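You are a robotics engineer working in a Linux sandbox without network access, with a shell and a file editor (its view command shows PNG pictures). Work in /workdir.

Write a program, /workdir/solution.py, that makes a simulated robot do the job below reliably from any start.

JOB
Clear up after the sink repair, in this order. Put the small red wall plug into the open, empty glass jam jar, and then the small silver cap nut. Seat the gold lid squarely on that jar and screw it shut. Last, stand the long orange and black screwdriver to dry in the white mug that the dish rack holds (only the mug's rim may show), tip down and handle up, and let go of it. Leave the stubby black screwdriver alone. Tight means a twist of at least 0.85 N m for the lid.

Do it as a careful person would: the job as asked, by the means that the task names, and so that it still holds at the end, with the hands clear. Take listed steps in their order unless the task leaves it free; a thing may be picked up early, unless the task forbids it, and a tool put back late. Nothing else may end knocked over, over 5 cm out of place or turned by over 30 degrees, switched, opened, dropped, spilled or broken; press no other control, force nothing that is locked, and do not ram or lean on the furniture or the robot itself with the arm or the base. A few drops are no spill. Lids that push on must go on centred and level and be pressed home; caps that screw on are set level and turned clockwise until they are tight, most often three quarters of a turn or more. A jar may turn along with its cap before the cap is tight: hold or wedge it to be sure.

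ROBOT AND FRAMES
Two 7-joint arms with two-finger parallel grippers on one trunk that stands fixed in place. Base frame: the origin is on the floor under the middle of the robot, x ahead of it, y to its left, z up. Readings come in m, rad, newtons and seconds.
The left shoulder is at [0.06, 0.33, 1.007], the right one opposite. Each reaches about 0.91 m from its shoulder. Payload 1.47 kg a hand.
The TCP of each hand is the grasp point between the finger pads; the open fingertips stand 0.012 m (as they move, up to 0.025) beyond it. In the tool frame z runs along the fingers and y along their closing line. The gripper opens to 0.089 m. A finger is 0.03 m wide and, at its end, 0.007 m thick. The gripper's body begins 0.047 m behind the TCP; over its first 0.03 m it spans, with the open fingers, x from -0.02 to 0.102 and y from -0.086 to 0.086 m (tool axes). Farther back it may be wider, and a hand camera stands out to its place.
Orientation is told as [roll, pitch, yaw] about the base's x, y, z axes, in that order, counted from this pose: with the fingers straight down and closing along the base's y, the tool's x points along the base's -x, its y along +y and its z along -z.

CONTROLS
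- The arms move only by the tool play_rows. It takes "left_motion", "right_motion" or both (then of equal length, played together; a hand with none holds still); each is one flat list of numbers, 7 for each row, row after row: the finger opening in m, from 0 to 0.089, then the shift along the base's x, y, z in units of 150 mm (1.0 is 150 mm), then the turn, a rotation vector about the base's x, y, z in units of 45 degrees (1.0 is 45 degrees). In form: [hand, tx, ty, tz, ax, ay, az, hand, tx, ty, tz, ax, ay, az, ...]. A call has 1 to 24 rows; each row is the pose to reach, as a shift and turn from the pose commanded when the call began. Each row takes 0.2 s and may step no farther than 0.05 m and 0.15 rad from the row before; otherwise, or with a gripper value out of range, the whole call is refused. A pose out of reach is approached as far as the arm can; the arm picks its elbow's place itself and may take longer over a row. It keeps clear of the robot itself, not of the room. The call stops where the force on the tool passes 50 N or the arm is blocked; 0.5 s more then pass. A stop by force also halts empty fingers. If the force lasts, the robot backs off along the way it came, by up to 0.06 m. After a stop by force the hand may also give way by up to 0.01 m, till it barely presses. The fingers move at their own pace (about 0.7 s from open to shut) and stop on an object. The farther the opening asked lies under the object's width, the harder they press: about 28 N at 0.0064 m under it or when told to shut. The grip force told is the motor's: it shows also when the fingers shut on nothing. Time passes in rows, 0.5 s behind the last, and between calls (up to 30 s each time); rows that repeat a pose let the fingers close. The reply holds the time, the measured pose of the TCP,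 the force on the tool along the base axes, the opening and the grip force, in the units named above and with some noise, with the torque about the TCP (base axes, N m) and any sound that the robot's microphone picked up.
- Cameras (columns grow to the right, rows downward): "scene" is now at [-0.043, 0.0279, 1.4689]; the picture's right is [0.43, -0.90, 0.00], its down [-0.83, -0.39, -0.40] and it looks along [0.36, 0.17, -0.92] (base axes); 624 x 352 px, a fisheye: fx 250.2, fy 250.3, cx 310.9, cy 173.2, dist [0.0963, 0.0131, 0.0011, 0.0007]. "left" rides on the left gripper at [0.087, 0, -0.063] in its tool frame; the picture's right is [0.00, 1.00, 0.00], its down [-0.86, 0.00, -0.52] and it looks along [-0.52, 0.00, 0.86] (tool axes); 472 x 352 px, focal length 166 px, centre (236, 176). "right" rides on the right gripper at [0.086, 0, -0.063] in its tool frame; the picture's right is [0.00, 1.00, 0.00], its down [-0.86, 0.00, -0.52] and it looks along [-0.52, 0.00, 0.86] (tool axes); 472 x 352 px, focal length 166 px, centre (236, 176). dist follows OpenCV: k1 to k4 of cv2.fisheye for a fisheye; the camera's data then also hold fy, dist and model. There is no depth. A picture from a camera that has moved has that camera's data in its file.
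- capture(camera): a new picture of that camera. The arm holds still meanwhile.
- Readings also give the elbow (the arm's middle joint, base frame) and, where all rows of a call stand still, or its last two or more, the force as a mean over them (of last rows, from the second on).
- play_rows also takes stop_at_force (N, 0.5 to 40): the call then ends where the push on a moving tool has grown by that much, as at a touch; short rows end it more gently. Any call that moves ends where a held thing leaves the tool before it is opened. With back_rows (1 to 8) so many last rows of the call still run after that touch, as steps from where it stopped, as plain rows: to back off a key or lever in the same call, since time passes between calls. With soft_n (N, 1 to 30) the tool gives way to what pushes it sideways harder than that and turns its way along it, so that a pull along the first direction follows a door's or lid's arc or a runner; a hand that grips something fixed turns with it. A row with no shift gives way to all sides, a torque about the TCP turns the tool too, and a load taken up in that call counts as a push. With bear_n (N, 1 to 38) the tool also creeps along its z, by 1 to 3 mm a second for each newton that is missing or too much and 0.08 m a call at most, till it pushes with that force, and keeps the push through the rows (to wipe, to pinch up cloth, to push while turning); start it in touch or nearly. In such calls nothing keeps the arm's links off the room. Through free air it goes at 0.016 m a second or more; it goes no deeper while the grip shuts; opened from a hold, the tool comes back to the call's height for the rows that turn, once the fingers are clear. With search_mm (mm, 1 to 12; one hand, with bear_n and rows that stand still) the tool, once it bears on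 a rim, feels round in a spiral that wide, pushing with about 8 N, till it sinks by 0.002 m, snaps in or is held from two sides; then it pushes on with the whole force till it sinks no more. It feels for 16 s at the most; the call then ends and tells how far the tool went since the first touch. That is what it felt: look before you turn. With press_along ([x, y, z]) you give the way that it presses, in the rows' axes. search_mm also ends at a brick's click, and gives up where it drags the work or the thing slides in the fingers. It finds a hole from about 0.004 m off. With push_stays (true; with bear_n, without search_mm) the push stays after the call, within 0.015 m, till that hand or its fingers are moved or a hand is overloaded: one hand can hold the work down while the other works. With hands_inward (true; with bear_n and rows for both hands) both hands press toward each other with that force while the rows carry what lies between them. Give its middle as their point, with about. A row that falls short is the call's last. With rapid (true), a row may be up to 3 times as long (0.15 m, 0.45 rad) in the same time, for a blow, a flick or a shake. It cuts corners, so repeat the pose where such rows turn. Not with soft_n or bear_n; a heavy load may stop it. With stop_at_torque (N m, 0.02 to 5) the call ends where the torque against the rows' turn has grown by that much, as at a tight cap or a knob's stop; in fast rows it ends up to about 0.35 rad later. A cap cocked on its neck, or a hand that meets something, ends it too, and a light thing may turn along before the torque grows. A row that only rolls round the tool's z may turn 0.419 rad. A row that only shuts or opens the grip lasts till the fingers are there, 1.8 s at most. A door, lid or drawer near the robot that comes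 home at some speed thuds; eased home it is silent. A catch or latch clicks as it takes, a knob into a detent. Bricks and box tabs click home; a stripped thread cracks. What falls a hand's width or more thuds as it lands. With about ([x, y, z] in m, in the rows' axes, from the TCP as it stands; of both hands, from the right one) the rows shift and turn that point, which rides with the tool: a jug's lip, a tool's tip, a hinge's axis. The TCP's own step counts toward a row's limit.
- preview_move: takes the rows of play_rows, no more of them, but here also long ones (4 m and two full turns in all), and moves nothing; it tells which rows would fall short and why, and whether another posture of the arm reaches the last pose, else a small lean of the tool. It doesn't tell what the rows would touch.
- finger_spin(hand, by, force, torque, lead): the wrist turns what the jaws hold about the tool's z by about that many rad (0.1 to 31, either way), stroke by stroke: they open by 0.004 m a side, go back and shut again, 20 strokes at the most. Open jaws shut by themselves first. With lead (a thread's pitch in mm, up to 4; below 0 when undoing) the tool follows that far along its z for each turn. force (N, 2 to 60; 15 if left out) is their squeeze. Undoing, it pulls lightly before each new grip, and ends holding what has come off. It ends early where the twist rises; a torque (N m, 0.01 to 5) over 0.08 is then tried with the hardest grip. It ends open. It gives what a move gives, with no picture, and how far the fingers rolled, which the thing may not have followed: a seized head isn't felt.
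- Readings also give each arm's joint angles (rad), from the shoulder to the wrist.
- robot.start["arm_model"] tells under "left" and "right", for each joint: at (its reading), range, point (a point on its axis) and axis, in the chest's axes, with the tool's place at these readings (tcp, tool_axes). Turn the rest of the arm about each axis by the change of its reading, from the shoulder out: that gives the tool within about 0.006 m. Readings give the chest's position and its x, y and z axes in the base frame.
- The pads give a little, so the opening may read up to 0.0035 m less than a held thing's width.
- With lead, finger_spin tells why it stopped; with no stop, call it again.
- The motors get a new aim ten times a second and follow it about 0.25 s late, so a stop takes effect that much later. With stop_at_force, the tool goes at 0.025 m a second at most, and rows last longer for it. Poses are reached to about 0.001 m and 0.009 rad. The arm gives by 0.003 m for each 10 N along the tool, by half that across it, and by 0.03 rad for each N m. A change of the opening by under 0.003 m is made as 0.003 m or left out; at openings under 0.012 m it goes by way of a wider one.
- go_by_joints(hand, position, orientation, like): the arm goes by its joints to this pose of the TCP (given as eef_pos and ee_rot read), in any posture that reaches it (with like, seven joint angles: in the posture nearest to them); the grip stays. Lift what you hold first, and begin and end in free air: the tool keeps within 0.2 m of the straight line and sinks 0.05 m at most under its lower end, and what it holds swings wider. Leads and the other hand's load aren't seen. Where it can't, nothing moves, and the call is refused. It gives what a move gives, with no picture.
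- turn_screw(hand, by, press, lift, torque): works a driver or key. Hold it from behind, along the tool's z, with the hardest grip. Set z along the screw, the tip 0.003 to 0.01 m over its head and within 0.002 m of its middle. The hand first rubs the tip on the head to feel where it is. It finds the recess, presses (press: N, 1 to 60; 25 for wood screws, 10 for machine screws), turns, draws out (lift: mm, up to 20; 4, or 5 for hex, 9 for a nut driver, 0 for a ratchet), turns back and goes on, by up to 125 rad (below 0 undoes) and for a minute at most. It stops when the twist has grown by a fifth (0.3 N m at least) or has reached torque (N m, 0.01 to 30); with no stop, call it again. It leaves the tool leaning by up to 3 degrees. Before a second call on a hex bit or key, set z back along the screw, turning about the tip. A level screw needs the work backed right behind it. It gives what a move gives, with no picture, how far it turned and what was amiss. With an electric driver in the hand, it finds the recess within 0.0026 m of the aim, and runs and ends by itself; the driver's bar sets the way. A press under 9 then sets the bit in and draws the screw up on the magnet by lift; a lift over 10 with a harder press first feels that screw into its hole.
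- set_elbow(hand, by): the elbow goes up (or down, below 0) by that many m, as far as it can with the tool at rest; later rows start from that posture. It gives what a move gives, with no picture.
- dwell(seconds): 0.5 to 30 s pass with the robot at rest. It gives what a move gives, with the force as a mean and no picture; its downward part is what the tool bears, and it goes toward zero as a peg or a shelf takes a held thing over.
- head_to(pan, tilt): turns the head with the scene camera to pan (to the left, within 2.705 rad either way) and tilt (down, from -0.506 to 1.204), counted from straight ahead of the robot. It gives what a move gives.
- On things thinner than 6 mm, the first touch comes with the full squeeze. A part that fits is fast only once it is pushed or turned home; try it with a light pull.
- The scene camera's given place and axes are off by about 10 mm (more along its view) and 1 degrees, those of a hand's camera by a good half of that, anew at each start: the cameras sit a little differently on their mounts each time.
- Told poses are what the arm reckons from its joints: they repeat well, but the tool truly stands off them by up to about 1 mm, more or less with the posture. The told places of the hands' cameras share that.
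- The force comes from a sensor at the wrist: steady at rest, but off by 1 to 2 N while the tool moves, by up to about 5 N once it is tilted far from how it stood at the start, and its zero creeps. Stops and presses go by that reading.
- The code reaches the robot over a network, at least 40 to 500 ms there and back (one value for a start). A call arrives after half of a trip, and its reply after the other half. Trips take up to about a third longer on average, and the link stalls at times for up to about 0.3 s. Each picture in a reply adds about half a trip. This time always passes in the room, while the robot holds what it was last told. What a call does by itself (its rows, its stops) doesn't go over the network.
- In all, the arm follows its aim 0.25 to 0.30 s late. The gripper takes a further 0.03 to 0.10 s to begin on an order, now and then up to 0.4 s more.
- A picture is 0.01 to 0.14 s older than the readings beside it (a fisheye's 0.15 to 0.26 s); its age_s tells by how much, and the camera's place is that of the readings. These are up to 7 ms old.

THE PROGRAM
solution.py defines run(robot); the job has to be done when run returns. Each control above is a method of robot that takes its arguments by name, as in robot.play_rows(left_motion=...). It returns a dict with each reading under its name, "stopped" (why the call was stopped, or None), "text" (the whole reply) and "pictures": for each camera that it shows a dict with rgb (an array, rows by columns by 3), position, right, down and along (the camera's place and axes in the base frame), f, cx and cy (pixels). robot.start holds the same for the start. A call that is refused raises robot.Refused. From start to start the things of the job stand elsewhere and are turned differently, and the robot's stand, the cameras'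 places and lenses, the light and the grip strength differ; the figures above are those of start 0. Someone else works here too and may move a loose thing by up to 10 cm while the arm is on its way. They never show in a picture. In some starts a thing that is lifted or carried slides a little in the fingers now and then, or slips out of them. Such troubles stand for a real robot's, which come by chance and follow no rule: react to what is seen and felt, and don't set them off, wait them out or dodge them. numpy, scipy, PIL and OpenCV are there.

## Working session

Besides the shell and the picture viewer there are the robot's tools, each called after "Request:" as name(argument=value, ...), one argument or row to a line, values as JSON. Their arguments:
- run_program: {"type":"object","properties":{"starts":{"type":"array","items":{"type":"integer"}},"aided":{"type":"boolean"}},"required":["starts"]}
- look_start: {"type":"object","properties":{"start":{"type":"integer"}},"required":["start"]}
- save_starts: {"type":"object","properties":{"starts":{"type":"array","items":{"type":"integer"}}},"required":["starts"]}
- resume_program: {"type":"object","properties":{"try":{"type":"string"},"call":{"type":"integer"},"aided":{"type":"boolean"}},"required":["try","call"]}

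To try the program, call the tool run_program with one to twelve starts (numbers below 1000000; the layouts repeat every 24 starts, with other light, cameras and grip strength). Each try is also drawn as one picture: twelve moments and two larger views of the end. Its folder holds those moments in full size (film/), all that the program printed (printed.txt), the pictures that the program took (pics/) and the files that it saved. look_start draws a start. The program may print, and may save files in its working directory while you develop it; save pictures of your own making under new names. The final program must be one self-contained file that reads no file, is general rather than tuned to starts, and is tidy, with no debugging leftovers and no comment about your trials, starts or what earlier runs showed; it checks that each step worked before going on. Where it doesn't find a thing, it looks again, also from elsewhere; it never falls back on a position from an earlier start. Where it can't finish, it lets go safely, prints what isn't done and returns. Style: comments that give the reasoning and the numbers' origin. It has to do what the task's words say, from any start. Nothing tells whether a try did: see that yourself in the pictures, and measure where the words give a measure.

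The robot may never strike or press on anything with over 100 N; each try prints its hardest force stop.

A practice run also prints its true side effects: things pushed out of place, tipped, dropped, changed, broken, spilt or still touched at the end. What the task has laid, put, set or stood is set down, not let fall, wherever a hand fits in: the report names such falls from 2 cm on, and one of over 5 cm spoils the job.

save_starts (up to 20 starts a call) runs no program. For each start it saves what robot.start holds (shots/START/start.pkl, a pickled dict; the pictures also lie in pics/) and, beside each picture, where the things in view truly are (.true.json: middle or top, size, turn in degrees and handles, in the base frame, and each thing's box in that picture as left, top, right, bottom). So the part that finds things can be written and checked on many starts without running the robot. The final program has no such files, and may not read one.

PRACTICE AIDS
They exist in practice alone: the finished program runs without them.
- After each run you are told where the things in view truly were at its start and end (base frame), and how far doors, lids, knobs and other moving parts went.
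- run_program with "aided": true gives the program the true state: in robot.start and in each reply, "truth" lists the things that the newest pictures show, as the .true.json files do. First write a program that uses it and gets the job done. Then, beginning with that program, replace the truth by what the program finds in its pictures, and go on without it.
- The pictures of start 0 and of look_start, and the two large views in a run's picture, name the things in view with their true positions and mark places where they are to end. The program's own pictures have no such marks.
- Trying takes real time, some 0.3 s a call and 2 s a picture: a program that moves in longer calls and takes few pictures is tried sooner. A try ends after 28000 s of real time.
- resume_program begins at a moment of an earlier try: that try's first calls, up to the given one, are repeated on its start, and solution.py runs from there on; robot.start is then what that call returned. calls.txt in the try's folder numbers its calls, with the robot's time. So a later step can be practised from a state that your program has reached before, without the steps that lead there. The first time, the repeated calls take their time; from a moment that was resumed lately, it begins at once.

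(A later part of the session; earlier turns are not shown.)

```bash
cd /workdir/dev; cat src/p2_view.py src/p3_find.py
```

```text
# ---------------------------------------------------------------- pictures

def ramp(values, none, full):
    """0 at `none`, 1 at `full` and beyond, straight in between."""
    return np.clip((values - none) / (full - none), 0, 1)


def blur(image, sigma):
    return cv2.GaussianBlur(np.float32(image), (0, 0), sigma)


def grid(x0, x1, y0, y1, z, cell):
    """The points of a level grid; rows run along x and columns along y."""
    x, y = np.meshgrid(np.arange(x0, x1, cell), np.arange(y0, y1, cell), indexing="ij")
    return np.stack([x, y, np.full_like(x, z)], -1)


class View:
    """One hand-camera picture with its geometry and colours.

    Colours are logs of channel ratios, taken relative to the counter's wood in the same
    picture. That cancels each camera's own brightness and colour cast.
    """

    def __init__(self, picture, mount, top, robot_balls):
        axes = np.transpose([picture["right"], picture["down"], picture["along"]])
        self.told = Pose(picture["position"], Rotation.from_matrix(axes).as_matrix())
        self.f = picture["f"]
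        self.centre = np.array([picture["cx"], picture["cy"]]) - 0.5
        self.remount(mount)
        logs = np.log(np.float32(picture["rgb"]) + 8)    # + 8 tames the grain in the dark
        pixels = np.stack(np.indices(logs.shape[:2])[::-1], -1)
        self.open = np.float32(~self.hidden(pixels, *robot_balls))
        red, yellow = logs[..., 0] - logs[..., 1], logs[..., 1] - logs[..., 2]
        light = logs.mean(2)
        # Wood is brownish under any cast, and fills most of the counter's front strip.
        x, y, _ = np.moveaxis(self.on_plane(pixels, top), -1, 0)
        wood = ((self.open > 0) & (red > 0.1) & (red < 0.6) & (yellow > 0) & (yellow < 0.7)
                & (x > 0.3) & (x < 0.8) & (np.abs(y) < 0.6))
        usual = (0.24, 0.25, np.median(light) + 0.4)    # for a picture with no wood in it
        red, yellow, light = (c - (np.median(c[wood]) if wood.sum() > 2000 else u)
                              for c, u in zip((red, yellow, light), usual))
        self.light = light
        self.wood = self.open * (ramp(np.abs(red), 0.2, 0.12) * ramp(light, -1.3, -0.9)
                                 * ramp(np.abs(yellow), 0.3, 0.2))
        # As (red, yellow): the plug is (0.66, -0.12), the orange handle (0.26, 0.12),
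        # gold (-0.02, 0.63) and anything grey (-0.2, -0.3). Each map is 0 on wood.
        self.colours = {name: np.float32(self.open * image) for name, image in {
            "red": ramp(np.minimum(red, red - yellow), 0.1, 0.55),
            "orange": ramp(np.minimum(red, red + yellow), 0.05, 0.25) * ramp(red - yellow, 0.6, 0.4),
            "gold": ramp(yellow - 1.1 * red, 0.1, 0.5),
            "gilt": ramp(yellow - 1.1 * red, 0.0, 0.3),
            "grey": ramp(-red - yellow, 0.0, 0.5),
            "steel": ramp(-red - yellow, 0.0, 0.5) * ramp(light, -1.3, -0.7),
            "black": ramp(-red - yellow, 0.05, 0.35) * ramp(light, -0.1, -0.45),
            "white": ramp(logs.min(2), 3.0, 5.5) * ramp(np.ptp(logs, axis=2), 0.55, 0.3),
            "open": 1.0}.items()}
        self.colours["other"] = np.float32(1 - self.wood)

    def remount(self, mount):
        """Correct the told pose by a shift and a rotation vector in the camera's axes."""
        self.pose = Pose(self.told.to_base(mount[:3]), self.told.R @ turn(mount[3:6], 1))

    def rays(self, pixels):
        flat = (pixels - self.centre) / self.f
        return np.concatenate([flat, np.ones_like(flat[..., :1])], -1) @ self.pose.R.T

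    def on_plane(self, pixels, z):
        rays = self.rays(pixels)
        return self.pose.p + rays * (z - self.pose.p[2]) / np.minimum(rays[..., 2:], -1e-3)

    def project(self, points):
        local = self.pose.to_local(points)
        return self.centre + self.f * local[..., :2] / np.maximum(local[..., 2:], 1e-4)

    def hidden(self, pixels, centres, radii):
        """Which pixels show the robot itself (worked out for every second pixel)."""
        rays = self.rays(pixels[::2, ::2])
        rays /= np.linalg.norm(rays, axis=-1, keepdims=True)
        toward = centres - self.pose.p
        far = np.linalg.norm(toward, axis=1)
        seen = far > radii + 0.012      # leaves out the camera's own box
        limit = np.sqrt(far[seen] ** 2 - (radii[seen] + 0.003) ** 2)
        hit = np.uint8((np.float32(rays) @ np.float32(toward[seen].T) > limit).any(-1))
        hit = cv2.morphologyEx(hit, cv2.MORPH_CLOSE, np.ones((9, 9)))
        return cv2.resize(hit, pixels.shape[1::-1]) > 0

    def at(self, image, points):
        """An image's values where the points (rows by columns by 3) show; 0 outside it."""
        pixels = np.float32(np.clip(self.project(points), -9, 9999))
        return cv2.remap(np.float32(image), pixels[..., 0], pixels[..., 1], cv2.INTER_LINEAR)

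    def covers(self, points):
        """Which points are in plain view. Beyond 55 degrees from straight down, things smear."""
        offsets = points - self.pose.p
        return ((np.hypot(offsets[..., 0], offsets[..., 1]) < -1.45 * offsets[..., 2])
                & (self.at(self.open, points) > 0.5))


def matched_patches(first, second, usable, search):
    """Pairs of (row, column) at which two level maps show the same 21-cell patch of grain."""
    edge = 11 + search
    mask = np.zeros_like(usable)
    mask[edge:-edge, edge:-edge] = usable[edge:-edge, edge:-edge]
    corners = cv2.goodFeaturesToTrack(first, 60, 0.01, 10, mask=mask, blockSize=15)
    for col, row in ([] if corners is None else corners[:, 0].astype(int)):
        fit = cv2.matchTemplate(second[row - edge + 1:row + edge, col - edge + 1:col + edge],
                                first[row - 10:row + 11, col - 10:col + 11], cv2.TM_CCOEFF_NORMED)
        i, j = np.unravel_index(fit.argmax(), fit.shape)
        if fit[i, j] < 0.72 or min(i, j) == 0 or max(i, j) == 2 * search:
            continue
        # A paraboloid through the peak gives fractions of a cell. Straight grain has a
        # flat peak along the grain, and tells nothing.
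        n = fit[i - 1:i + 2, j - 1:j + 2]
        slope = np.array([n[2, 1] - n[0, 1], n[1, 2] - n[1, 0]]) / 2
        mixed = (n[0, 2] + n[2, 0] - n[0, 0] - n[2, 2]) / 4
        bend = np.array([[2 * n[1, 1] - n[0, 1] - n[2, 1], mixed],
                         [mixed, 2 * n[1, 1] - n[1, 0] - n[1, 2]]])
        if np.linalg.eigvalsh(bend)[0] > 0.01:
            yield (row, col), (row + i - search, col + j - search) + np.linalg.solve(bend, slope)


def calibrate(views, top):
    """A camera's mounting error and the counter's height, from views of the wood grain.

    With both right, all views agree on where each patch of grain lies. Returns them
    with the number of patches that agree to a millimetre.
    """
    cell, guess, agreeing = 0.00125, np.r_[np.zeros(6), top], 0
    # The told pose may be 10 mm and a degree off, so the first search is wide.
    for search in (20, 6, 3):
        points = grid(0.28, 0.78, -0.55, 0.4, guess[6], cell)
        maps, usable, pairs = [], [], []
        for view in views:
            view.remount(guess)
            grain = view.at(view.light, points)
            maps.append(blur(grain, 1) - blur(grain, 5))
            wood = cv2.morphologyEx(view.wood, cv2.MORPH_CLOSE, np.ones((3, 3)))
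            usable.append(cv2.erode(np.uint8(view.at(wood, points) > 0.3), np.ones((25, 25))))
        for a, b in itertools.combinations(range(len(views)), 2):
            found = list(matched_patches(maps[a], maps[b], usable[a] & usable[b], search))
            if found:
                places = points[0, 0] + np.pad(np.array(found) * cell, ((0, 0), (0, 0), (0, 1)))
                pairs.append([(views[k], views[k].project(places[:, side]))
                              for side, k in enumerate((a, b))])
        if not pairs:
            break

        def misses(x):
            for view in views:
                view.remount(x)
            return 1000 * np.concatenate([(a.on_plane(pa, x[6]) - b.on_plane(pb, x[6]))[:, :2]
                                          for (a, pa), (b, pb) in pairs]).ravel()

        guess = least_squares(misses, guess, loss="cauchy" if agreeing else "soft_l1",
                              f_scale=0.7, x_scale=0.01).x
        agreeing = int((np.hypot(*misses(guess).reshape(-1, 2).T) < 1).sum())
    return guess[:6], guess[6], agreeing


# ---------------------------------------------------------------- finding things

def strip(x0, x1, *ys, rod=0.0):
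    """Points every 3 mm along lines from x0 to x1, draped over a rod of that radius."""
    xs = np.linspace(x0, x1, int(round(abs(x1 - x0) / 0.003)) + 1)
    return np.array([(x, y, np.sqrt(max(rod ** 2 - y ** 2, 0))) for x in xs for y in ys])


def arcs(count, *radii):
    """Circles of points, cut into `count` sectors."""
    angles = np.linspace(0, 2 * np.pi, 48, endpoint=False).reshape(count, -1) + 0.06
    return [np.array([r * heading(a) for a in sector for r in radii]) for sector in angles]


class Stencil:
    """How a thing looks: patches that have more of some colour than the places beside them.

    A cue is (colour, usual contrast, the patch's points, sets of points beside it). All
    contrasts must show, so the edge of something bigger does not pass for the thing.
    """

    def __init__(self, height, yaws, least, *cues):
        self.height, self.yaws, self.least, self.cues = height, yaws, least, cues
        self.points = np.concatenate([points for cue in cues for points in cue[2:]])
        self.reach = np.linalg.norm(self.points, axis=1).max()

    def score(self, mean):
        """From 0 to 1, given a function for the mean of a colour over some points."""
        contrasts = []
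        for colour, usual, patch, *besides in self.cues:
            inner = mean(colour, patch)
            contrasts += [np.tanh(np.maximum(inner - mean(colour, beside), 1e-3) / usual)
                          for beside in besides]
        # The harmonic mean, as that is ruled by the weakest contrast.
        shown = ramp(mean("open", self.points), 0.5, 0.9)
        return shown / np.mean(1 / np.array(contrasts), 0)

    def scores(self, view, places, axes):
        """The score for the thing at each of these places, with these axes."""
        if len(self.yaws) > 1:      # a rod: its stencil rolls round to face the camera
            side = unit(np.cross(view.pose.p - places, axes[..., 0]))
            axes = np.stack([axes[..., 0], side, np.cross(axes[..., 0], side)], -1)
        return self.score(lambda colour, points: view.at(
            view.colours[colour], places[:, None] + points @ axes.transpose(0, 2, 1)).mean(1))

    def search(self, view, points, allowed):
        """The best level pose (x, y, yaw) on a grid of points."""
        cell = points[1, 0, 0] - points[0, 0, 0]
        half = int(self.reach / cell) + 1
        edges = [cell * (np.arange(2 * half + 2) - half - 0.5)] * 2
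        maps = {colour: view.at(view.colours[colour], points)
                for colour in {"open", *(cue[0] for cue in self.cues)}}
        best = (-1.0,)
        for yaw in self.yaws:
            def mean(colour, own):
                kernel = np.histogramdd((own @ turn(UP, yaw).T)[:, :2], edges)[0] / len(own)
                return cv2.filter2D(maps[colour], -1, kernel, borderType=cv2.BORDER_CONSTANT)

            scores = self.score(mean) * allowed
            at = np.unravel_index(scores.argmax(), scores.shape)
            best = max(best, (scores[at], *points[at][:2], yaw))
        return np.array(best[1:])

    def refine(self, view, posed, guess, spans):
        """Climb to the best numbers near `guess`; `posed` turns them into places and axes."""
        offsets = np.array(list(itertools.product(
            *[np.linspace(-span, span, 5) if span else [0] for span in spans])))
        for zoom in (1, 1, 0.6, 0.4, 0.25):
            tried = guess + zoom * offsets
            scores = self.scores(view, *posed(tried))
            # The mean of the near-best is the middle of a flat top.
            weights = np.exp((scores - scores.max()) / (0.02 * zoom ** 2))
            guess = weights @ tried / weights.sum()
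        return guess, float(self.scores(view, *posed(guess[None]))[0])

    def find(self, view, points, allowed=1.0):
        """The likeliest place for the thing, lying level at the grid's height."""
        z = points[0, 0, 2]

        def posed(values):
            return np.c_[values[:, :2], np.full(len(values), z)], turn(values[:, 2:], UP)

        # The search is flat, so it is off by more the higher the stencil is draped.
        span = 0.003 + 0.25 * self.points[:, 2].max()
        (x, y, yaw), score = self.refine(view, posed, self.search(view, points, allowed),
                                         (span, span, 0.1 if len(self.yaws) > 1 else 0))
        return Sight(np.array([x, y, z]), yaw, score)


Sight = namedtuple("Sight", "p yaw score")
ALL_ROUND = np.radians(np.arange(0, 360, 10))

# Sizes as measured on the things themselves. Heights count from the counter.
JAR_HEIGHT, LID_HEIGHT, LID_SEAT = 0.098, 0.015, 0.088     # the lid's foot sinks to its seat
MUG_HEIGHT, MUG_FLOOR = 0.121, 0.033
DRIVER_TIP = 0.158      # from the middle of the black grip, which is the driver's origin

# Each thing as rods along its own x: (from, to, radius, height).
SHAPES = {
    "driver": [(-0.027, 0.042, 0.017, 0.032), (0.060, 0.156, 0.004, 0.020)],
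    "stubby": [(-0.010, 0.010, 0.019, 0.034), (0.030, 0.064, 0.004, 0.021)],
    "jar": [(0, 0, 0.038, LID_SEAT + LID_HEIGHT)],
    "lid": [(0, 0, 0.0325, LID_HEIGHT)],
    "plug": [(-0.015, 0.015, 0.005, 0.010)],
    "nut": [(0, 0, 0.010, 0.016)],
}

STENCILS = {
    # Along x: orange cap, black grip, orange collar, steel shaft.
    "driver": Stencil(
        0.015, ALL_ROUND, 0.58,
        ("black", 0.7, strip(-0.027, 0.027, -0.01, 0, 0.01, rod=0.015),
         strip(-0.024, 0.024, 0.019, 0.024), strip(-0.024, 0.024, -0.019, -0.024),
         strip(0.031, 0.040, -0.005, 0.005, rod=0.012)),
        ("orange", 0.6, strip(0.031, 0.055, -0.007, 0, 0.007, rod=0.011),
         strip(0.033, 0.054, -0.018, 0.018), strip(0.066, 0.075, -0.008, 0.008)),
        ("orange", 0.5, strip(-0.037, -0.031, -0.008, 0, 0.008, rod=0.015),
         strip(-0.027, -0.021, -0.008, 0, 0.008, rod=0.016)),
        ("other", 0.3, strip(0.070, 0.150, -0.001, 0.001), strip(0.070, 0.150, -0.008, 0.008))),
    "stubby": Stencil(
        0.016, ALL_ROUND[::2], 0.6,
        ("black", 0.7, strip(-0.018, 0.018, -0.01, 0, 0.01), *arcs(3, 0.034, 0.040)),
        ("other", 0.8, strip(-0.018, 0.018, -0.01, 0, 0.01), *arcs(8, 0.042, 0.048)),
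        ("other", 0.4, strip(0.036, 0.06, -0.001, 0.001), strip(0.042, 0.06, -0.012, 0.012))),
    # The glass hardly shows, but the thin gilt collar round its neck does.
    "jar": Stencil(0.0816, [0.0], 0.4, *[("gilt", 0.5, *sector) for sector in zip(
        arcs(3, 0.030, 0.0315), arcs(3, 0.024, 0.026), arcs(3, 0.036, 0.038))]),
    # A low cylinder's outline is centred on its half height, from any side.
    "lid": Stencil(0.009, [0.0], 0.55, (
        "gold", 0.8, arcs(1, 0.012, 0.024, 0.029, 0.031)[0], *arcs(6, 0.034, 0.036, 0.042))),
    "plug": Stencil(0.004, ALL_ROUND[:18], 0.6, (
        "red", 0.7, strip(-0.018, 0.018, -0.002, 0.002), strip(-0.018, 0.018, 0.008, 0.011),
        strip(-0.018, 0.018, -0.008, -0.011), strip(0.023, 0.029, 0), strip(-0.023, -0.029, 0))),
    # Bare wood all round tells the nut from a screwdriver's shaft or a bowl's rim.
    "nut": Stencil(0.006, [0.0], 0.52,
                   ("steel", 0.8, arcs(1, 0.003, 0.006, 0.008)[0], *arcs(2, 0.014, 0.018)),
                   ("other", 0.8, arcs(1, 0.003, 0.006, 0.008)[0], *arcs(12, 0.017, 0.021))),
    # The rack's rail may hide the near third of the rim, so only the far sectors count.
    "mug": Stencil(MUG_HEIGHT, [0.0], 0.8, *[("white", 0.3, *sector) for sector in zip(
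        arcs(8, 0.037, 0.0395), arcs(8, 0.043, 0.046)) if sector[0][:, 0].max() > 0.001]),
}
```

```bash
cd /workdir/dev; cat src/p4_room.py
```

```text
# ---------------------------------------------------------------- the room

CAMERA = np.array([0.087, 0.0, -0.063])     # in the tool frame

# The furniture as boxes (x0, x1, y0, y1, bottom, top), measured from the middle of the
# mug and from the counter, and rounded outward.
FURNITURE = [
    (-0.108, -0.05, -0.215, 0.02, 0, 0.156),    # the caddy on the rack's front
    (-0.112, 0.3, -0.285, 0.14, 0, 0.025),      # the rack's tray
    (-0.06, 0.3, -0.285, 0.14, 0, 0.158),       # its basket, up to the rail
    (-0.03, 0.3, -0.29, -0.245, 0, 0.195),      # its two handles
    (-0.03, 0.3, 0.10, 0.145, 0, 0.195),
    (0.04, 0.3, -0.02, 0.10, 0, 0.222),         # the green beaker
    (0.15, 1, -2, 2, 0, 1),                     # the board and the wall
    (0.04, 0.3, -1.0, -0.285, 0, 0.36),         # the utensils and the jars beside them
    (-0.08, 0.3, 0.25, 0.5, 0, 0.34),           # the tap
    (-0.14, 1, -2, 2, 0.49, 2),                 # the wall cupboard with its handles
]
BOWLS = [(-0.08, -0.455, 0.058, 0.072), (-0.05, -0.653, 0.07, 0.085)]   # x, y, top, radius
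FRONT_EDGE, SINK_EDGE = -0.40, 0.13     # x of the counter's edge and y of the sink's, likewise

# Poses (TCP, yaw, pitch, roll) over the counter's front strip for the left hand, mirrored
# for the right. Turning about all three axes is what shows a camera's mounting error.
SURVEY = [((0.50, 0.15, 0.24), 0.1, 0, 0), ((0.47, 0.12, 0.19), 0.3, -0.1, -0.4),
          ((0.49, 0.04, 0.21), 1.3, -0.1, 0), ((0.47, 0.04, 0.20), 2.6, -0.2, 0),
          ((0.49, 0.12, 0.23), 3.2, -0.45, 0), ((0.49, 0.08, 0.21), 4.4, -0.1, 0)]


def camera_at(place, axes):
    return Pose(place - axes @ CAMERA, axes)


class Room:
    """What is known of the room, and the looking that keeps it known."""

    def __init__(self, robot):
        self.robot, self.reply = robot, robot.start
        self.top = COUNTER_GUESS
        self.mug = None             # the middle of its rim; the furniture counts from it
        self.things = {}            # the latest sight of each thing on the counter
        self.loose = set(SHAPES)    # what should be standing or lying there
        self.surveyed = False
        self.left, self.right = Hand(self, "left"), Hand(self, "right")
        self.left.other, self.right.other = self.right, self.left

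    def call(self, control, **arguments):
        """Run a control; returns why it stopped early, or None."""
        try:
            self.reply = getattr(self.robot, control)(**arguments)
        except self.robot.Refused as refusal:
            raise Trouble(f"{control} was refused: {refusal}") from None
        return self.reply["stopped"]

    def counter(self):
        # The door under the counter stands ajar, about 6 cm out from the edge.
        edge = 0.25 if self.mug is None else self.mug[0] + FRONT_EDGE - 0.06
        return Solid.box(edge, 2, -2, 2, 0, self.top)

    def furniture(self):
        if self.mug is None:    # until the rack is found, keep to the counter's front strip
            return [Solid.box(0.595, 2, -2, 2, 0, 3)]
        x, y, z = *self.mug[:2], self.top
        return ([Solid.box(*np.add(box, (x, x, y, y, z, z))) for box in FURNITURE]
                + [Solid(x + dx, y + dy, 0, z + top, radius) for dx, dy, top, radius in BOWLS])

    def solids_of(self, name):
        sight = self.things[name]
        return [Solid(*(sight.p + (first + last) / 2 * heading(sight.yaw))[:2], 0,
                      self.top + height, radius, (last - first) / 2, 0, sight.yaw)
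                for first, last, radius, height in SHAPES[name]]

    def gaps(self, points, ignore=()):
        """Each point's distance to the nearest solid, apart from the counter."""
        solids = self.furniture() + [Solid.box(-0.2, 0.02, -0.08, 0.08, 0, 1.56),   # the head
                                     Solid.box(-0.1, 0.17, -0.45, 0.45, 0, 0.76)]   # the trunk
        solids += [s for name in self.things if name not in ignore for s in self.solids_of(name)]
        if not self.surveyed or "jar" not in self.things:
            solids.append(Solid.box(0.3, 2, -0.6, 0.35, 0, self.top + 0.105))
        return np.min([solid.distance(points) for solid in solids], 0)

    def spot(self, name, view, near=None):
        """The thing's sight in one picture: close to `near`, or anywhere on the open counter."""
        stencil, (x, y, _) = STENCILS[name], self.mug
        cell = 0.004 if name in ("driver", "stubby") else 0.0025
        if near is None:
            area = x - 0.48, x + 0.1, y - 0.85, y + 0.32
        else:
            area = np.repeat(near[:2], 2) + np.tile([-1, 1], 2) * (stencil.reach + 0.025)
        points = grid(*area, self.top + stencil.height, cell)
        allowed = ((points[..., 0] > x + FRONT_EDGE + 0.017) & (points[..., 1] < y + SINK_EDGE + 0.03)
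                   & view.covers(points))
        if near is not None:
            allowed &= np.linalg.norm(points - near, axis=-1) < 0.022
        # A thing cannot be inside the furniture, or inside something bigger.
        bigger = [other for other in list(SHAPES)[:list(SHAPES).index(name)] if other in self.things]
        low = points * [1, 1, 0] + self.top * UP
        for solid in self.furniture() + [s for other in bigger for s in self.solids_of(other)]:
            allowed[allowed] &= solid.distance(low[allowed]) > (0.016 if name == "nut" else 0.006)
        if not allowed.any():
            return None
        sight = stencil.find(view, points, allowed)
        # It takes more to believe in a new place than to bear out a known one.
        return sight if sight.score > stencil.least - 0.12 * (near is not None) else None

    def notice(self, view, wanted=None):
        """Bring what one picture shows up to date; returns whether it shows the wanted thing."""
        seen = set()
        for name in [name for name in SHAPES if name in self.loose]:
            old = self.things.get(name)
            sight = old and self.spot(name, view, old.p)
            if sight:
                # An obstacle keeps its best sight; a target needs the latest.
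                self.things[name] = sight if name == wanted or sight.score > old.score else old
            elif not old or view.covers(old.p[None, None]):
                sight = self.spot(name, view)
                if sight and (not old or name == wanted or sight.score > 0.7):
                    self.things[name] = sight
            if sight:
                seen.add(name)
        return wanted in seen

    def park(self, hand):
        """Take a hand out to its side, clear of the counter and of the other arm's work."""
        side = np.sign(hand.arm.points[0, 1])
        place = np.array([0.33, 0.52 * side, self.top + 0.27])
        if np.linalg.norm(hand.pose.p - place) > 0.03:
            hand.follow(hand.plan([(0, [Pose(place, downward(yaw))]) for yaw in ALL_ROUND[::4]]))

    def calibrate(self, hand):
        """Look over the counter with one hand and calibrate its camera; returns the views."""
        self.park(hand.other)
        side, views = np.sign(hand.arm.points[0, 1]), []
        # The things lie around the middle and to the right; on the left the sink begins.
        middle = np.array([0, 0 if side > 0 else -0.08, self.top])
        for shift in (0, -0.05 * Y * side, -0.04 * X):
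            for place, yaw, pitch, roll in SURVEY:
                place = middle + shift + np.multiply(place, (1, side, 1))
                plan = hand.plan([(abs(off), [Pose(place, downward(side * yaw + off, pitch, side * roll))])
                                  for off in (0, 0.25, -0.25, 0.5, -0.5)], least=0.012)
                if plan and plan.cost < 1.5:
                    hand.follow(plan)
                    views.append(hand.look())
            mount, top, agreeing = calibrate(views, self.top)
            if agreeing >= 60:
                hand.mount, self.top = mount, top
                return views
        raise Trouble(f"the {hand.name} camera could not be calibrated on the counter")

    def see_mug(self, view, x0, x1, y0, y1):
        sight = STENCILS["mug"].find(view, grid(x0, x1, y0, y1, self.top + MUG_HEIGHT, 0.002))
        return sight if sight.score > STENCILS["mug"].least else None

    def find_mug(self):
        """Find the mug from afar, over the rack's rail, from two places that must agree."""
        sights = []
        for y, height in ((0.10, 0.42), (0.25, 0.42), (-0.02, 0.45), (0.17, 0.47), (0.33, 0.45)):
            self.left.go(camera_at(np.array([0.52, y, self.top + height]), level(-0.3, 0.6)))
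            sight = self.see_mug(self.left.look(), 0.6, 1.0, -0.25, 0.5)
            if sight and any(apart(sight.p, earlier.p) < 0.012 for earlier in sights):
                self.mug = sight.p
                return
            sights += [sight] if sight else []
        raise Trouble("the mug was not found")

    def survey(self):
        views = self.calibrate(self.left)
        self.find_mug()
        views += self.calibrate(self.right)
        for name in SHAPES:
            # Trust the place that most pictures agree on, and the best picture of it.
            sights = [sight for sight in (self.spot(name, view) for view in views) if sight]
            if sights:
                self.things[name] = max(sights, key=lambda sight: sight.score + sum(
                    other.score for other in sights if apart(other.p, sight.p) < 0.012))
        self.surveyed = True

    def search(self, name, near=None):
        """Look for a thing from above along the counter, nearest to `near` first."""
        x, y, _ = self.mug
        spots = [np.array([x + dx, y + dy, self.top + 0.32])
                 for dx in (-0.21, -0.33) for dy in (0, -0.16, -0.32, -0.48, -0.64)]
        near = (x - 0.25, y - 0.25) if near is None else near
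        for place in sorted(spots, key=lambda place: apart(place, near)):
            hand = self.left if place[1] > -0.02 else self.right
            hand = hand.other if hand.load else hand
            self.park(hand.other)
            # At this pitch the camera looks straight down.
            plan = hand.plan([(0, [camera_at(place, downward(yaw, -0.5))])
                              for yaw in ALL_ROUND[::3]], least=0.015)
            if plan:
                hand.follow(plan)
                if self.notice(hand.look(), name):
                    return self.things[name]
        raise Trouble(f"the {name} was not found")

    def where(self, name):
        return self.things.get(name) or self.search(name)

    def lost(self, name):
        """Forget a place at which the thing no longer shows, and look for it."""
        old = self.things.pop(name, None)
        return self.search(name, old and old.p)
```

```bash
cd /workdir/dev; cat src/p5_job.py
```

```text
# ---------------------------------------------------------------- taking and laying

Grasp = namedtuple("Grasp", "opening closed narrowest widest gap")
# The opening to come with, the usual width, the widths that show a sound grip (the pads
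# give up to 3.5 mm), and how far over the counter the fingertips close.
GRASPS = {"plug": Grasp(0.020, 0.009, 0.005, 0.012, 0.0012),
          "nut": Grasp(0.040, 0.018, 0.012, 0.022, 0.002),
          "lid": Grasp(0.086, 0.065, 0.061, 0.068, 0.002),
          "driver": Grasp(0.058, 0.034, 0.026, 0.038, 0.003)}
STANDOFF = 0.085


def lowest(axes, opening):
    """How far under the TCP the lowest corner of the fingertips is."""
    half = opening / 2 + 0.007
    return abs(axes[2, 0]) * 0.015 + abs(axes[2, 1]) * half - axes[2, 2] * finger_reach(opening)


def lying(sight):
    return Pose(sight.p, turn(UP, sight.yaw))


def grasp_options(room, name, tilts):
    """Options for the (cost, yaw, pitch, roll) given; yaws count from the thing's own."""
    sight, grasp, options = room.things[name], GRASPS[name], []
    for cost, yaw, pitch, roll in tilts:
        axes = downward(sight.yaw + yaw, pitch, roll)
        z = room.top + grasp.gap + max(lowest(axes, grasp.opening), lowest(axes, grasp.closed))
        # The line of the fingers runs through the thing's middle.
        pose = Pose(sight.p + axes[:, 2] * (z - sight.p[2]) / axes[2, 2], axes)
        options.append((cost, [pose.backed(STANDOFF), pose]))
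    return options


def tilts(yaws, pitches, rolls=(0,), best_pitch=0.0):
    """All mixes, with a cost for leaning; a roll lifts one finger, so it costs more."""
    return [(2 * abs(pitch - best_pitch) + 3 * abs(roll), yaw, pitch, roll)
            for yaw, pitch, roll in itertools.product(yaws, pitches, rolls)]


def take(room, hand, name, leans):
    """Pick a thing off the counter. False if this hand has no way to."""
    grasp, fresh = GRASPS[name], False
    room.where(name)
    room.park(hand.other)
    # It may have been moved, so a grasp is only begun where a new picture bears it out.
    for _ in range(6):
        plan = hand.plan(grasp_options(room, name, leans), grasp.opening, [name], 0.003, True)
        if plan is None:
            return False
        shift, twist = hand.pose.step_to(plan.poses[0])
        if fresh and np.linalg.norm(shift) < 0.015 and np.linalg.norm(twist) < 0.2:
            break
        hand.follow(plan)
        hand.grip(grasp.opening)
        fresh = room.notice(hand.look(), name)
        if not fresh:
            room.lost(name)
            room.park(hand.other)
    else:
        raise Trouble(f"the {name} was never where it had been seen")
    above, goal = plan.poses
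    hand.move(above)
    # The counter's touch gives the height more finely than the pictures do.
    slack = goal.p[2] - room.top - lowest(goal.R, grasp.opening)
    late = hand.feel(goal.moved(-slack * UP))
    if late is None or late < -0.0055:
        hand.line(above)
        raise Trouble(f"the fingers did not come down to the counter round the {name}")
    room.top = hand.pose.p[2] - lowest(goal.R, grasp.opening)
    hand.move(Pose([*goal.p[:2], hand.pose.p[2] + slack], goal.R))
    width = hand.grip(0)
    if not grasp.narrowest < width < grasp.widest:
        hand.grip(grasp.opening)
        hand.line(above)
        raise Trouble(f"the fingers closed to {width * 1000:.0f} mm, which is not the {name}")
    thing = lying(room.things.pop(name))
    # The fingers centre it along their closing line.
    middle = hand.pose.to_local([*thing.p[:2], room.top + STENCILS[name].height]) * [1, 0, 1]
    hand.load = Load(name, Pose(middle, hand.pose.R.T @ thing.R), width)
    room.loose.discard(name)
    hand.move(above, step=0.015)
    return True


def let_go(hand, by):
    """Open a little first, so that the thing settles between the fingers."""
    width, hand.load = hand.load.width, None
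    hand.grip(width + 0.005)
    if by > 0.005:
        hand.grip(width + by)


def lay_down(room, hand):
    """Lay the held thing on a free part of the counter that both hands reach well."""
    name, (x, y, _) = hand.load.name, room.mug
    options = []
    for dx, dy, yaw in itertools.product((-0.32, -0.27, -0.22), np.arange(-0.4, 0.07, 0.04),
                                         ALL_ROUND[::3]):
        place = np.array([x + dx, y + dy, room.top + STENCILS[name].height])
        thing = Pose(place, turn(UP, yaw))
        outline = np.concatenate([thing.to_base(strip(a, b, 0)) for a, b, _, _ in SHAPES[name]])
        free = min(room.gaps(outline).min(), outline[:, 0].min() - x - FRONT_EDGE,
                   y + SINK_EDGE - outline[:, 1].max()) - SHAPES[name][0][2]
        # The driver is for the left hand, which takes it best with the tip away.
        cost = (3 * abs(place[1] - 0.1) + 0.5 * (1 - np.cos(yaw)) if name == "driver"
                else 3 * abs(place[1]))
        if free > 0.015:
            pose = hand.carrying(thing)
            options.append((cost + 20 * max(0.06 - free, 0), [pose.moved(0.06 * UP), pose], thing))
    plan = hand.plan(options, GRASPS[name].opening, touching=True)
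    hand.follow(plan)
    hand.feel(plan.poses[1])
    let_go(hand, GRASPS[name].opening - GRASPS[name].closed)
    thing = plan.option[2]
    room.things[name] = Sight(thing.p, bearing(thing.R[:, 0]), 1.0)
    room.loose.add(name)
    hand.move(plan.poses[1].backed(STANDOFF))


def over_jar(room, hand, options):
    """Bring the load over the jar, as a new picture shows it. None if it is out of reach."""
    fresh = False
    room.where("jar")
    for _ in range(6):
        plan = hand.plan(options(room.things["jar"].p), ignore=["jar"], touching=True)
        if plan is None:
            return None
        shift, twist = hand.pose.step_to(plan.poses[0])
        if fresh and np.linalg.norm(shift) < 0.02 and np.linalg.norm(twist) < 0.2:
            return plan
        hand.follow(plan)
        fresh = room.notice(hand.look(), "jar")
        if not fresh:
            room.lost("jar")
            room.park(hand.other)
    raise Trouble("the jar was never where it had been seen")


# ---------------------------------------------------------------- the job's steps

def fetch(room, name, leans, options):
    """Take a thing and bring it over the jar, handing it on by the counter if need be."""
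    for hand in (room.right, room.left, room.right):
        if take(room, hand, name, leans):
            plan = over_jar(room, hand, lambda jar, hand=hand: options(hand, jar))
            if plan:
                return hand, plan
            lay_down(room, hand)
    raise Trouble(f"no hand can bring the {name} to the jar")


def put_in_jar(room, name):
    def options(hand, jar):
        # The fingers thicken toward the hand. They touch the 54 mm mouth with the TCP 80 mm
        # over the counter at an opening of 12 mm, and 86 mm over it at 20 mm. This leaves
        # room to open by 5 mm, and 4 mm of height for being off centre.
        depth = room.top + 0.071 + 0.78 * (hand.width + 0.005) + 0.004
        for cost, yaw, pitch, _ in tilts(ALL_ROUND[::3], (0, 0.1, -0.1, 0.2, -0.2)):
            axes = downward(yaw, pitch)
            mouth = Pose([*jar[:2], room.top + JAR_HEIGHT], axes)
            low = mouth.backed(depth - mouth.p[2] + 0.02 * abs(pitch))
            yield cost, [low.backed(0.1), low.backed(0.06), low]

    leans = (tilts((0, np.pi), (0, 0.15, -0.15, 0.3, -0.3), (0, 0.1, -0.1)) if name == "plug"
             else tilts(ALL_ROUND[::3], (0, 0.15, -0.15, 0.3, -0.3)))
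    hand, plan = fetch(room, name, leans, options)
    look, above, low = plan.poses
    hand.move(above)
    if hand.line(low, 0.004, stop_at_force=2.5):
        short = np.linalg.norm(hand.pose.p - low.p)
        hand.line(hand.pose.backed(0.004) if short < 0.015 else look)
        if short >= 0.015:
            raise Trouble(f"the {name} or the fingers met the jar's rim")
    hand.look()
    let_go(hand, 0.005)
    print("shut", hand.width, hand.grip(0))
    hand.move(look, step=0.015)
    hand.look()


def seat_lid(room):
    def options(hand, jar):
        for yaw in ALL_ROUND[::3]:
            middle = [*jar[:2], room.top + LID_SEAT + STENCILS["lid"].height]
            seated = hand.carrying(Pose(middle, turn(UP, yaw)))
            # Standing back from the jar, the camera sees its collar past the lid.
            look = seated.moved(0.07 * UP - 0.045 * heading(bearing(seated.R[:, 0])))
            yield 0, [look, seated.moved(0.025 * UP), seated]

    hand, plan = fetch(room, "lid", tilts(ALL_ROUND[::3], (0, 0.2, -0.2)), options)
    look, above, seated = plan.poses
    hand.move(above)
    hand.move(above)
    late = hand.feel(seated, 0.005)
    print("seat", late)
    if late is None or late < -0.003:
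        hand.line(above)
        raise Trouble("the lid did not go down on the jar's neck")
    let_go(hand, 0.02)
    hand.move(look.moved(0.02 * UP))


def see_lid_on_jar(room, hand):
    stencil, (x, y, _) = STENCILS["lid"], room.things["jar"].p
    points = grid(x - 0.16, x + 0.16, y - 0.16, y + 0.16, room.top + LID_SEAT + stencil.height, 0.002)
    sight = stencil.find(hand.look(points[0, 0, 2] + 0.01), points)
    if sight.score < stencil.least:
        raise Trouble("the lid does not show on the jar")
    room.things["jar"] = sight
    return sight.p


def screw_lid(room):
    turner, holder = room.right, room.left
    room.loose.discard("jar")
    jar = see_lid_on_jar(room, turner)
    room.park(turner)
    options = []
    for yaw, dip in itertools.product(np.arange(-1.7, 0.4, 0.15), (0.03, 0.12)):
        hold = Pose([*jar[:2], room.top + 0.058], level(yaw, dip)).backed(0.005)
        options.append((2 * dip, [hold.backed(0.07).moved(0.06 * UP), hold.backed(0.07), hold], yaw))
    plan = holder.plan(options, WIDE_OPEN, ["jar"])
    holder.grip(WIDE_OPEN)
    holder.follow(plan)
    holder.move(plan.poses[1])
    holder.move(plan.poses[2], step=0.01, stop_at_force=3)
    print("hold", holder.grip(0), holder.reading("finger_force"), plan.option[2], holder.posture)
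    turner.grip(0.082)
    z = room.top + LID_SEAT + 0.0015 + finger_reach(0.065)
    strokes = [(1 - half, [Pose([*jar[:2], z + 0.08], downward(yaw + half))]
                + [Pose([*jar[:2], z], downward(yaw + part * half)) for part in (1, 0.5, 0, -0.5, -1)])
               for yaw in plan.option[2] + np.pi + np.array([0, 0.3, -0.3, 0.6, -0.6])
               for half in (0.75, 0.6, 0.45, 0.3)]
    stroke = turner.plan(strokes, 0.065, ["jar"], 0.004)
    turner.follow(stroke)
    shift = (see_lid_on_jar(room, turner) - jar) * [1, 1, 0]
    first, last = stroke.poses[1].moved(shift), stroke.poses[-1].moved(shift)
    turner.move(first.moved(0.03 * UP))
    total = np.linalg.norm(first.step_to(last)[1])
    print("stroke", total, shift)
    best = 0
    for _ in range(14):
        turner.move(first, step=0.01, swing=0.3)
        turner.move(first)
        zero = turner.reading("moment")[2]
        turner.grip(0)
        done, torque, log = 0, 0, []
        while done < total - 0.01 and torque < 1.0:
            done = min(total, done + (0.3 if max(best, torque) < 0.15 else 0.06))
            turner.line(Pose(turner.pose.p, turn(UP, -done) @ first.R), swing=0.08, hold=2, bear_n=4)
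            torque = turner.reading("moment")[2] - zero
            log.append(round(torque, 2))
            best = max(best, torque)
        print("stroke", *log)
        turner.look()
        turner.grip(0.082)
        if best >= 1.0 or best > 0.7 and _ > 5:
            break
    turner.move(turner.pose.backed(0.09))
    room.park(turner)
    holder.grip(WIDE_OPEN)
    holder.move(plan.poses[1], step=0.015)
    holder.move(plan.poses[0])


RAIL_X, RAIL_HEIGHT = -0.053, 0.1525


def stand_driver(room):
    hand = room.left
    room.park(room.right)
    hand.follow(hand.plan([(back + abs(yaw + 0.4), [camera_at(
        room.mug * [1, 1, 0] + [-back, 0.03, room.top + 0.33 + 0.5 * back], level(yaw, dip))])
        for back in (0.04, 0.08, 0.12, 0.16) for yaw in (-0.7, -0.4, -0.1) for dip in (0.4, 0.6)], least=0.012))
    sight = room.see_mug(hand.look(), *(np.repeat(room.mug[:2], 2) + [-0.1, 0.1, -0.1, 0.1]))
    print("mug", room.mug, sight)
    if sight:
        room.mug = sight.p
    rolls = (0, 0.2, -0.2, 0.4, -0.4)
    good = tilts([0], (0.17, 0.05, 0.3), rolls, 0.17)
    if not take(room, hand, "driver", good):
        for helper in (room.left, room.right):
            if take(room, helper, "driver", tilts((0, np.pi), (0, 0.2, -0.2, 0.4, -0.4), rolls)):
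                lay_down(room, helper)
                break
        if not take(room, hand, "driver", good):
            raise Trouble("the driver cannot be taken")
    floor = np.array([*room.mug[:2], room.top + MUG_FLOOR]) + [-0.009, -0.010, 0]
    down = np.array([0.21, 0.10, -1.0]) / np.linalg.norm([0.21, 0.10, 1])

    def upright(tip, way, yaw):
        side = np.cross(way, heading(yaw))
        side /= np.linalg.norm(side)
        own = hand.load.pose.R[:, 0]
        own_side = np.cross(own, UP)
        own_side /= np.linalg.norm(own_side)
        R = np.c_[way, side, np.cross(way, side)] @ np.c_[own, own_side, np.cross(own, own_side)].T
        return Pose(tip - R @ hand.load.pose.to_base(DRIVER_TIP * X), R)

    options = []
    for yaw in np.arange(-1.1, 0.3, 0.1):
        over = np.array([*room.mug[:2], room.top + 0.19])
        final = upright(floor + 0.008 * UP + 0.005 * X, down, yaw)
        options.append((0, [upright(over - 0.16 * X, -UP, yaw), upright(over, -UP, yaw),
                            upright(over - 0.10 * UP, (down - UP) / np.linalg.norm(down - UP), yaw),
                            final, final.backed(0.08).moved(0.01 * UP)], yaw))
    plan = hand.plan(options, 0.055, touching=True)
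    hand.follow(plan)
    print("azimuth", plan.option[2], hand.posture)
    hand.look()
    hand.move(plan.poses[1], step=0.02)
    hand.look()
    hand.move(plan.poses[2], step=0.01, stop_at_force=3)
    hand.move(plan.poses[3], step=0.005, stop_at_force=3)
    print("rail", hand.feel(hand.pose.moved(-0.005 * X), 0.01, 2))
    hand.move(hand.pose.moved(0.001 * X))
    print("floor", hand.feel(hand.pose.moved(-0.008 * UP), 0.012))
    hand.look()
    let_go(hand, 0.02)
    hand.move(hand.pose.backed(0.08).moved(0.01 * UP), step=0.015)
    hand.look()
    room.call("dwell", seconds=10)
    hand.look()
    room.park(hand)


def run(robot):
    room = Room(robot)
    room.survey()
    steps = [("plug", lambda: put_in_jar(room, "plug")), ("nut", lambda: put_in_jar(room, "nut")),
             ("seat", lambda: seat_lid(room)), ("screw", lambda: screw_lid(room)),
             ("driver", lambda: stand_driver(room))]
    for what, step in steps:
        for _ in range(1 if what == "screw" else 4):
            try:
                step()
                break
            except Trouble as trouble:
                print(f"{what}: {trouble}")
                for hand in (room.left, room.right):
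                    if hand.load:
                        lay_down(room, hand)
```

```bash
cd /workdir/dev; cat tail.py; cat mkres.py; cat t_plan.py; cat fake.py; cat stubs.py; cat planall.sh; ls /workdir /workdir/runs | head -80
```

```text
# ======== development logging only
import pickle, time as _time
np.set_printoptions(precision=3, suppress=True, linewidth=200)
_LOG=[]; _CALLS=[]; _STATE={}; _TRUE={}; _N={'plug':'wall plug','nut':'cap nut','lid':'lid','jar':'empty jam jar','driver':'cross screwdriver','stubby':'stubby screwdriver'}
_calls=[0]; _rooms=[]
_look0,_call0,_run0,_init0=Hand.look,Room.call,run,Room.__init__
def _snap(s):
    return dict(top=s.top,mug=s.mug,things={k:tuple(t) for k,t in s.things.items()},loose=set(s.loose),
        hands={h.name:(h.mount,h.asked,h.load and (h.load.name,h.load.pose.p,h.load.pose.R,h.load.width)) for h in (s.left,s.right)},
        start={k:s.robot.start[k] for k in('arm_model','chest position','chest axes')})
def _restore(robot,st,n):
    robot.start.update(st['start']); s=Room(robot); s.top,s.mug,s.loose,s.surveyed=st['top'],st['mug'],st['loose'],True
    s.things={k:Sight(*t) for k,t in st['things'].items()}; _calls[0]=n
    for h in (s.left,s.right):
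        h.mount,h.asked,l=st['hands'][h.name]; h.load=l and Load(l[0],Pose(l[1],l[2]),l[3])
    return s
def _init(s,robot):
    _init0(s,robot); _rooms.append(s)
    cap=robot.capture
    class W:
        def __getattr__(w,k): return getattr(robot,k)
        def capture(w,camera):
            r=cap(camera=camera); _calls[0]+=1; s._cap=r; return r
    s.robot=W()
def _look(s,*a):
    import sys
    v=_look0(s,*a); r=s.room._cap; tag=sys._getframe(1).f_code.co_name
    _LOG.append((tag,s.name,r['pictures'][s.name],r.get('truth'),s.pose.p,s.pose.R,s.width,s.mount,s.room.top,_calls[0],s.load and (s.load.name,s.load.pose.p,s.load.pose.R),s.room.mug,{k:tuple(t) for k,t in s.room.things.items()}))
    for t in r.get('truth') or []:
        n=t['name']
        if n not in _N.values(): continue
        o=_TRUE.get(n); c=np.array(t['centre'])
        if s.load and n==_N[s.load.name]:
            own=s.load.pose.to_base(0.058*X if s.load.name=='driver' else 0*X)
            print(f'#{_calls[0]} held {n[-6:]}',((s.pose.to_local(c)-own)*1000).round(0),'tilt',t['tilt'],'w',s.width)
        elif o is not None and (np.linalg.norm(c-o['centre'])>0.004 or (n not in('wall plug','cap nut') and (abs((t['yaw']-o['yaw']+180)%360-180)>2 or abs(t['tilt']-o['tilt'])>1))):
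            print(f'#{_calls[0]} true {n[-6:]}',o['centre'],'->',t['centre'],'yaw',t['yaw'],'tilt',t['tilt'])
        _TRUE[n]=t
    return v
def _call(s,c,**k):
    _calls[0]+=1; st=_call0(s,c,**k)
    _CALLS.append((_calls[0],c,k,{a:b for a,b in s.reply.items() if a not in('pictures','truth')})); _STATE[_calls[0]]=_snap(s)
    if c=='go_by_joints':
        d=np.abs(np.array(s.reply[k['hand']+'_joint angles'])-k['like']).max()
        if d>0.15: print(f'   #{_calls[0]} posture off {d:.2f}',np.array(k['like']))
    ex=[l for l in s.reply['text'].split('\n') if not l.startswith(('left_','right_','chest','head pan','time','left joints','right joints','stopped'))]
    if (st and 'stop_at_force' not in k) or ex: print(f'   #{_calls[0]} {c}',st,ex)
    return st
Hand.look,Room.call,Room.__init__=_look,_call,_init
def run(robot):
    import sys,traceback
    out=sys.stdout; sys.stdout=open('out.txt','w')
    try: _run0(robot)
    except Exception: traceback.print_exc(file=sys.stdout); print('CRASH',file=out)
    finally:
        print('cpu',round(_time.process_time())); sys.stdout.close(); sys.stdout=out
        pickle.dump(_LOG,open('log.pkl','wb')); pickle.dump(_CALLS,open('calls.pkl','wb')); pickle.dump(_STATE,open('state.pkl','wb'))
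"""mkres.py RUN CALL script.py : solution = parts + tail + saved state + script (defines go(room))"""
import sys,pickle,base64,os
run,n,script=sys.argv[1],int(sys.argv[2]),sys.argv[3]
ST=pickle.load(open(f'/workdir/runs/{run}/state.pkl','rb')); st=ST[max(k for k in ST if k<=n)]
os.system('/workdir/dev/build.sh >/dev/null')
with open('/workdir/solution.py','a') as f:
    f.write(open(script).read())
    f.write(f"\nimport base64\ndef _run0(robot):\n    go(_restore(robot,pickle.loads(base64.b64decode({base64.b64encode(pickle.dumps(st))!r})),{n}))\n")
"""offline: whole job with a kinematic robot and perfect sight.  t_plan.py layouts [-v]"""
import sys,os,json,time,io,contextlib; sys.path.insert(0,'/workdir/dev')
from load import *
from fake import Fake
NAMES={'plug':'wall plug','nut':'cap nut','lid':'lid','jar':'empty jam jar','driver':'cross screwdriver','stubby':'stubby screwdriver'}
def layouts():
    out={}
    for n in range(24):
        T={}
        for m in (n,n+24,n+48):
            for f in glob.glob(f'/workdir/shots/{m}/pics/*.true.json'):
                for t in json.load(open(f))['things']: T[t['name']]=t
        for k,ref in (('lid',(0.47,0.01)),('stubby screwdriver',(0.44,-0.26)),('dip bowl',(0.655,-0.255)),('dish rack',(0.782,0.127)),(None,None)):
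            if k in T: off=np.array(T[k]['centre'][:2])-ref; break
        else: off=np.array([0.1,-0.1])
        d={k:(T[v]['centre'][:2],T[v]['yaw']) for k,v in NAMES.items() if v in T}
        d.setdefault('lid',(list(off+[0.47,0.01]),0)); d.setdefault('stubby',(list(off+[0.44,-0.26]),0)); d.setdefault('nut',(list(off+[0.55,-0.06]),0))
        d['mug']=list(off+[0.735,0.2]); out[n]=d
    return out
if not os.path.exists('/workdir/dev/layouts2.pkl'): pickle.dump(layouts(),open('/workdir/dev/layouts2.pkl','wb'))
LAY=pickle.load(open('/workdir/dev/layouts2.pkl','rb'))
def setup(n,verbose=False,jitter=None):
    S=lib(sorted(f[:-3] for f in os.listdir('/workdir/dev/src') if f.endswith('.py')))
    R=Fake(S,n,verbose); room=S.Room(R); d=LAY[n]; room.mug=np.r_[d['mug'],1.051]; room.surveyed=True
    for k in NAMES:
        yaw=np.radians(d[k][1]+(90 if k=='plug' else 0)); p=np.r_[d[k][0],0.93+S.STENCILS[k].height]-S.heading(yaw)*{'driver':0.058,'stubby':0.0185}.get(k,0)
        room.things[k]=S.Sight(p,yaw,0.9)
    exec(open('/workdir/dev/stubs.py').read(),dict(S=S,R=R,room=room,np=np))
    return S,R,room
def job(n,verbose=False,prep=None):
    S,R,room=setup(n,verbose); out=[]; t=time.process_time()
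    if prep: prep(S,room)
    room.park(room.left)
    f0=S.Hand.follow; worst=[0]
    def follow(h,plan):
        if plan: worst[0]=max(worst[0],plan.cost)
        f0(h,plan)
    S.Hand.follow=follow; ld=S.lay_down
    def lay(*a,**k): out.append('LAY'); return ld(*a,**k)
    S.lay_down=lay
    for what,step in (('plug',lambda:S.put_in_jar(room,'plug')),('nut',lambda:S.put_in_jar(room,'nut')),('seat',lambda:S.seat_lid(room)),('screw',lambda:S.screw_lid(room)),('driver',lambda:S.stand_driver(room))):
        worst[0]=0
        try:
            with contextlib.redirect_stdout(sys.stdout if verbose else io.StringIO()): step()
            out.append(f'{what} {worst[0]:.1f}')
        except S.Trouble as e:
            import traceback; fr=[f for f in traceback.extract_tb(e.__traceback__) if 'p5' in f.filename or 'p6' in f.filename][-1]
            out.append(f'{what} FAIL({fr.name}:{fr.lineno} {str(e)[:32]})')
            for h in(room.left,room.right): h.load=None; R.set(h.name,R.start[h.name+'_joint angles'])
            room.reply=R.cur; room.things.pop(what,None)
    print(n,np.round(LAY[n]['mug'],2),' | '.join(out),f'calls {R.n} cpu {time.process_time()-t:.0f}',flush=True)
if __name__=='__main__':
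    for n in (range(24) if sys.argv[1]=='all' else range(int(sys.argv[1][1]),24,2) if sys.argv[1][0]=='h' else map(int,sys.argv[1].split(','))): job(n,'-v' in sys.argv)
"""kinematic stand-in for the robot, to check planning offline"""
import pickle,sys,numpy as np,copy,json,glob
from scipy.spatial.transform import Rotation as Rot
class Fake:
    class Refused(Exception): pass
    def __init__(s,S,n,verbose=True):
        s.S=S; s.start=pickle.load(open(f'/workdir/shots/{n}/start.pkl','rb')); s.cur=dict(s.start); s.v=verbose; s.n=0
        chest=S.Pose(s.start['chest position'],np.transpose(s.start['chest axes']))
        s.arm={h:S.Arm(s.start['arm_model'][h],chest) for h in('left','right')}
    def set(s,h,q):
        P=s.arm[h].pose_at(np.array(q)); s.cur=dict(s.cur); s.cur[h+'_joint angles']=list(q); s.cur[h+'_eef_pos']=list(P.p)
        s.cur[h+'_ee_rot']=list(Rot.from_matrix(P.R@s.S.FINGERS_DOWN).as_euler('xyz')); s.cur['stopped']=None; s.cur['text']=''; s.n+=1
    def go_by_joints(s,hand,position,orientation,like):
        s.set(hand,like)
        if s.v: print('go',hand,np.round(position,3),np.round(like,2))
        return s.cur
    def play_rows(s,**kw):
        for h in('left','right'):
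            if h+'_motion' in kw:
                rows=np.reshape(kw[h+'_motion'],(-1,7)); q=np.array(s.cur[h+'_joint angles']); P=s.arm[h].pose_at(q)
                for r in rows:
                    G=s.S.Pose(P.p+r[1:4]*0.15,Rot.from_rotvec(r[4:]*np.pi/4).as_matrix()@P.R)
                    q=s.arm[h].solve([G],[q],8)[0][0]
                s.set(h,q); s.cur[h+'_grip_width']=rows[-1,0]
        return s.cur
    def capture(s,camera): return {'pictures':{camera:None},'truth':[{'name':'mug','centre':[0.737,0.214,1.0]}]}
if __name__=='__main__':
    sys.path.insert(0,'/workdir'); import solution as S,os
    os.chdir('/tmp'); S.run(Fake(S,int(sys.argv[1])))
S.Hand.look=lambda s,*a:None
S.Room.notice=lambda s,v,w=None:True
S.Room.see_mug=lambda s,*a:S.Sight(s.mug,0,1)
S.see_lid_on_jar=lambda room,hand:room.things['jar'].p
def feel(s,goal,*a,**k): s.line(goal); return 0.0
S.Hand.feel=feel
pr=R.play_rows
def play(**kw):
    r=pr(**kw)
    for h in(room.left,room.right):
        if h.name+'_motion' in kw:
            p=np.array(r[h.name+'_eef_pos']); w=r[h.name+'_grip_width']
            if h.load: w=max(w,h.load.width)
            for k,t in room.things.items():
                if S.apart(p,t.p)<0.02 and p[2]<(0.97 if k!='jar' else 1.0): w=max(w,S.GRASPS[k].closed if k in S.GRASPS else 0.074)
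            if h.load is None and h.asked==0 and abs(p[2]-1.04)<0.004 and S.apart(p,room.things['jar'].p)<0.01:
                w=0.064; r[h.name+'_moment']=[0,0,r[h.name+'_moment'][2]+0.15]
            elif h.asked>0: r[h.name+'_moment']=[0,0,0]
            r[h.name+'_grip_width']=w
    return r
R.play_rows=play; R.dwell=lambda **k:R.cur
#!/bin/bash
cd /workdir; export OMP_NUM_THREADS=1 OPENBLAS_NUM_THREADS=1
python3 dev/t_plan.py h0 > /tmp/a.txt 2>&1 & python3 dev/t_plan.py h1 > /tmp/b.txt 2>&1; wait; cat /tmp/a.txt /tmp/b.txt | sort -n
/workdir:
__pycache__
dev
pics
runs
shots
solution.py
start0

/workdir/runs:
003_start0
004_start0
005_start0
006_start0
007_start0
008_start0
009_start0
010_start1
010_start2
011_start11
011_start12
011_start13
011_start18
011_start19
011_start20
011_start21
011_start23
011_start3
011_start4
011_start6
011_start8
012_start13
013_start0
014_start0
015_start0
015_start13
016_start1
016_start13
016_start2
016_start3
016_start5
016_start7
017_start13
018_start3
```

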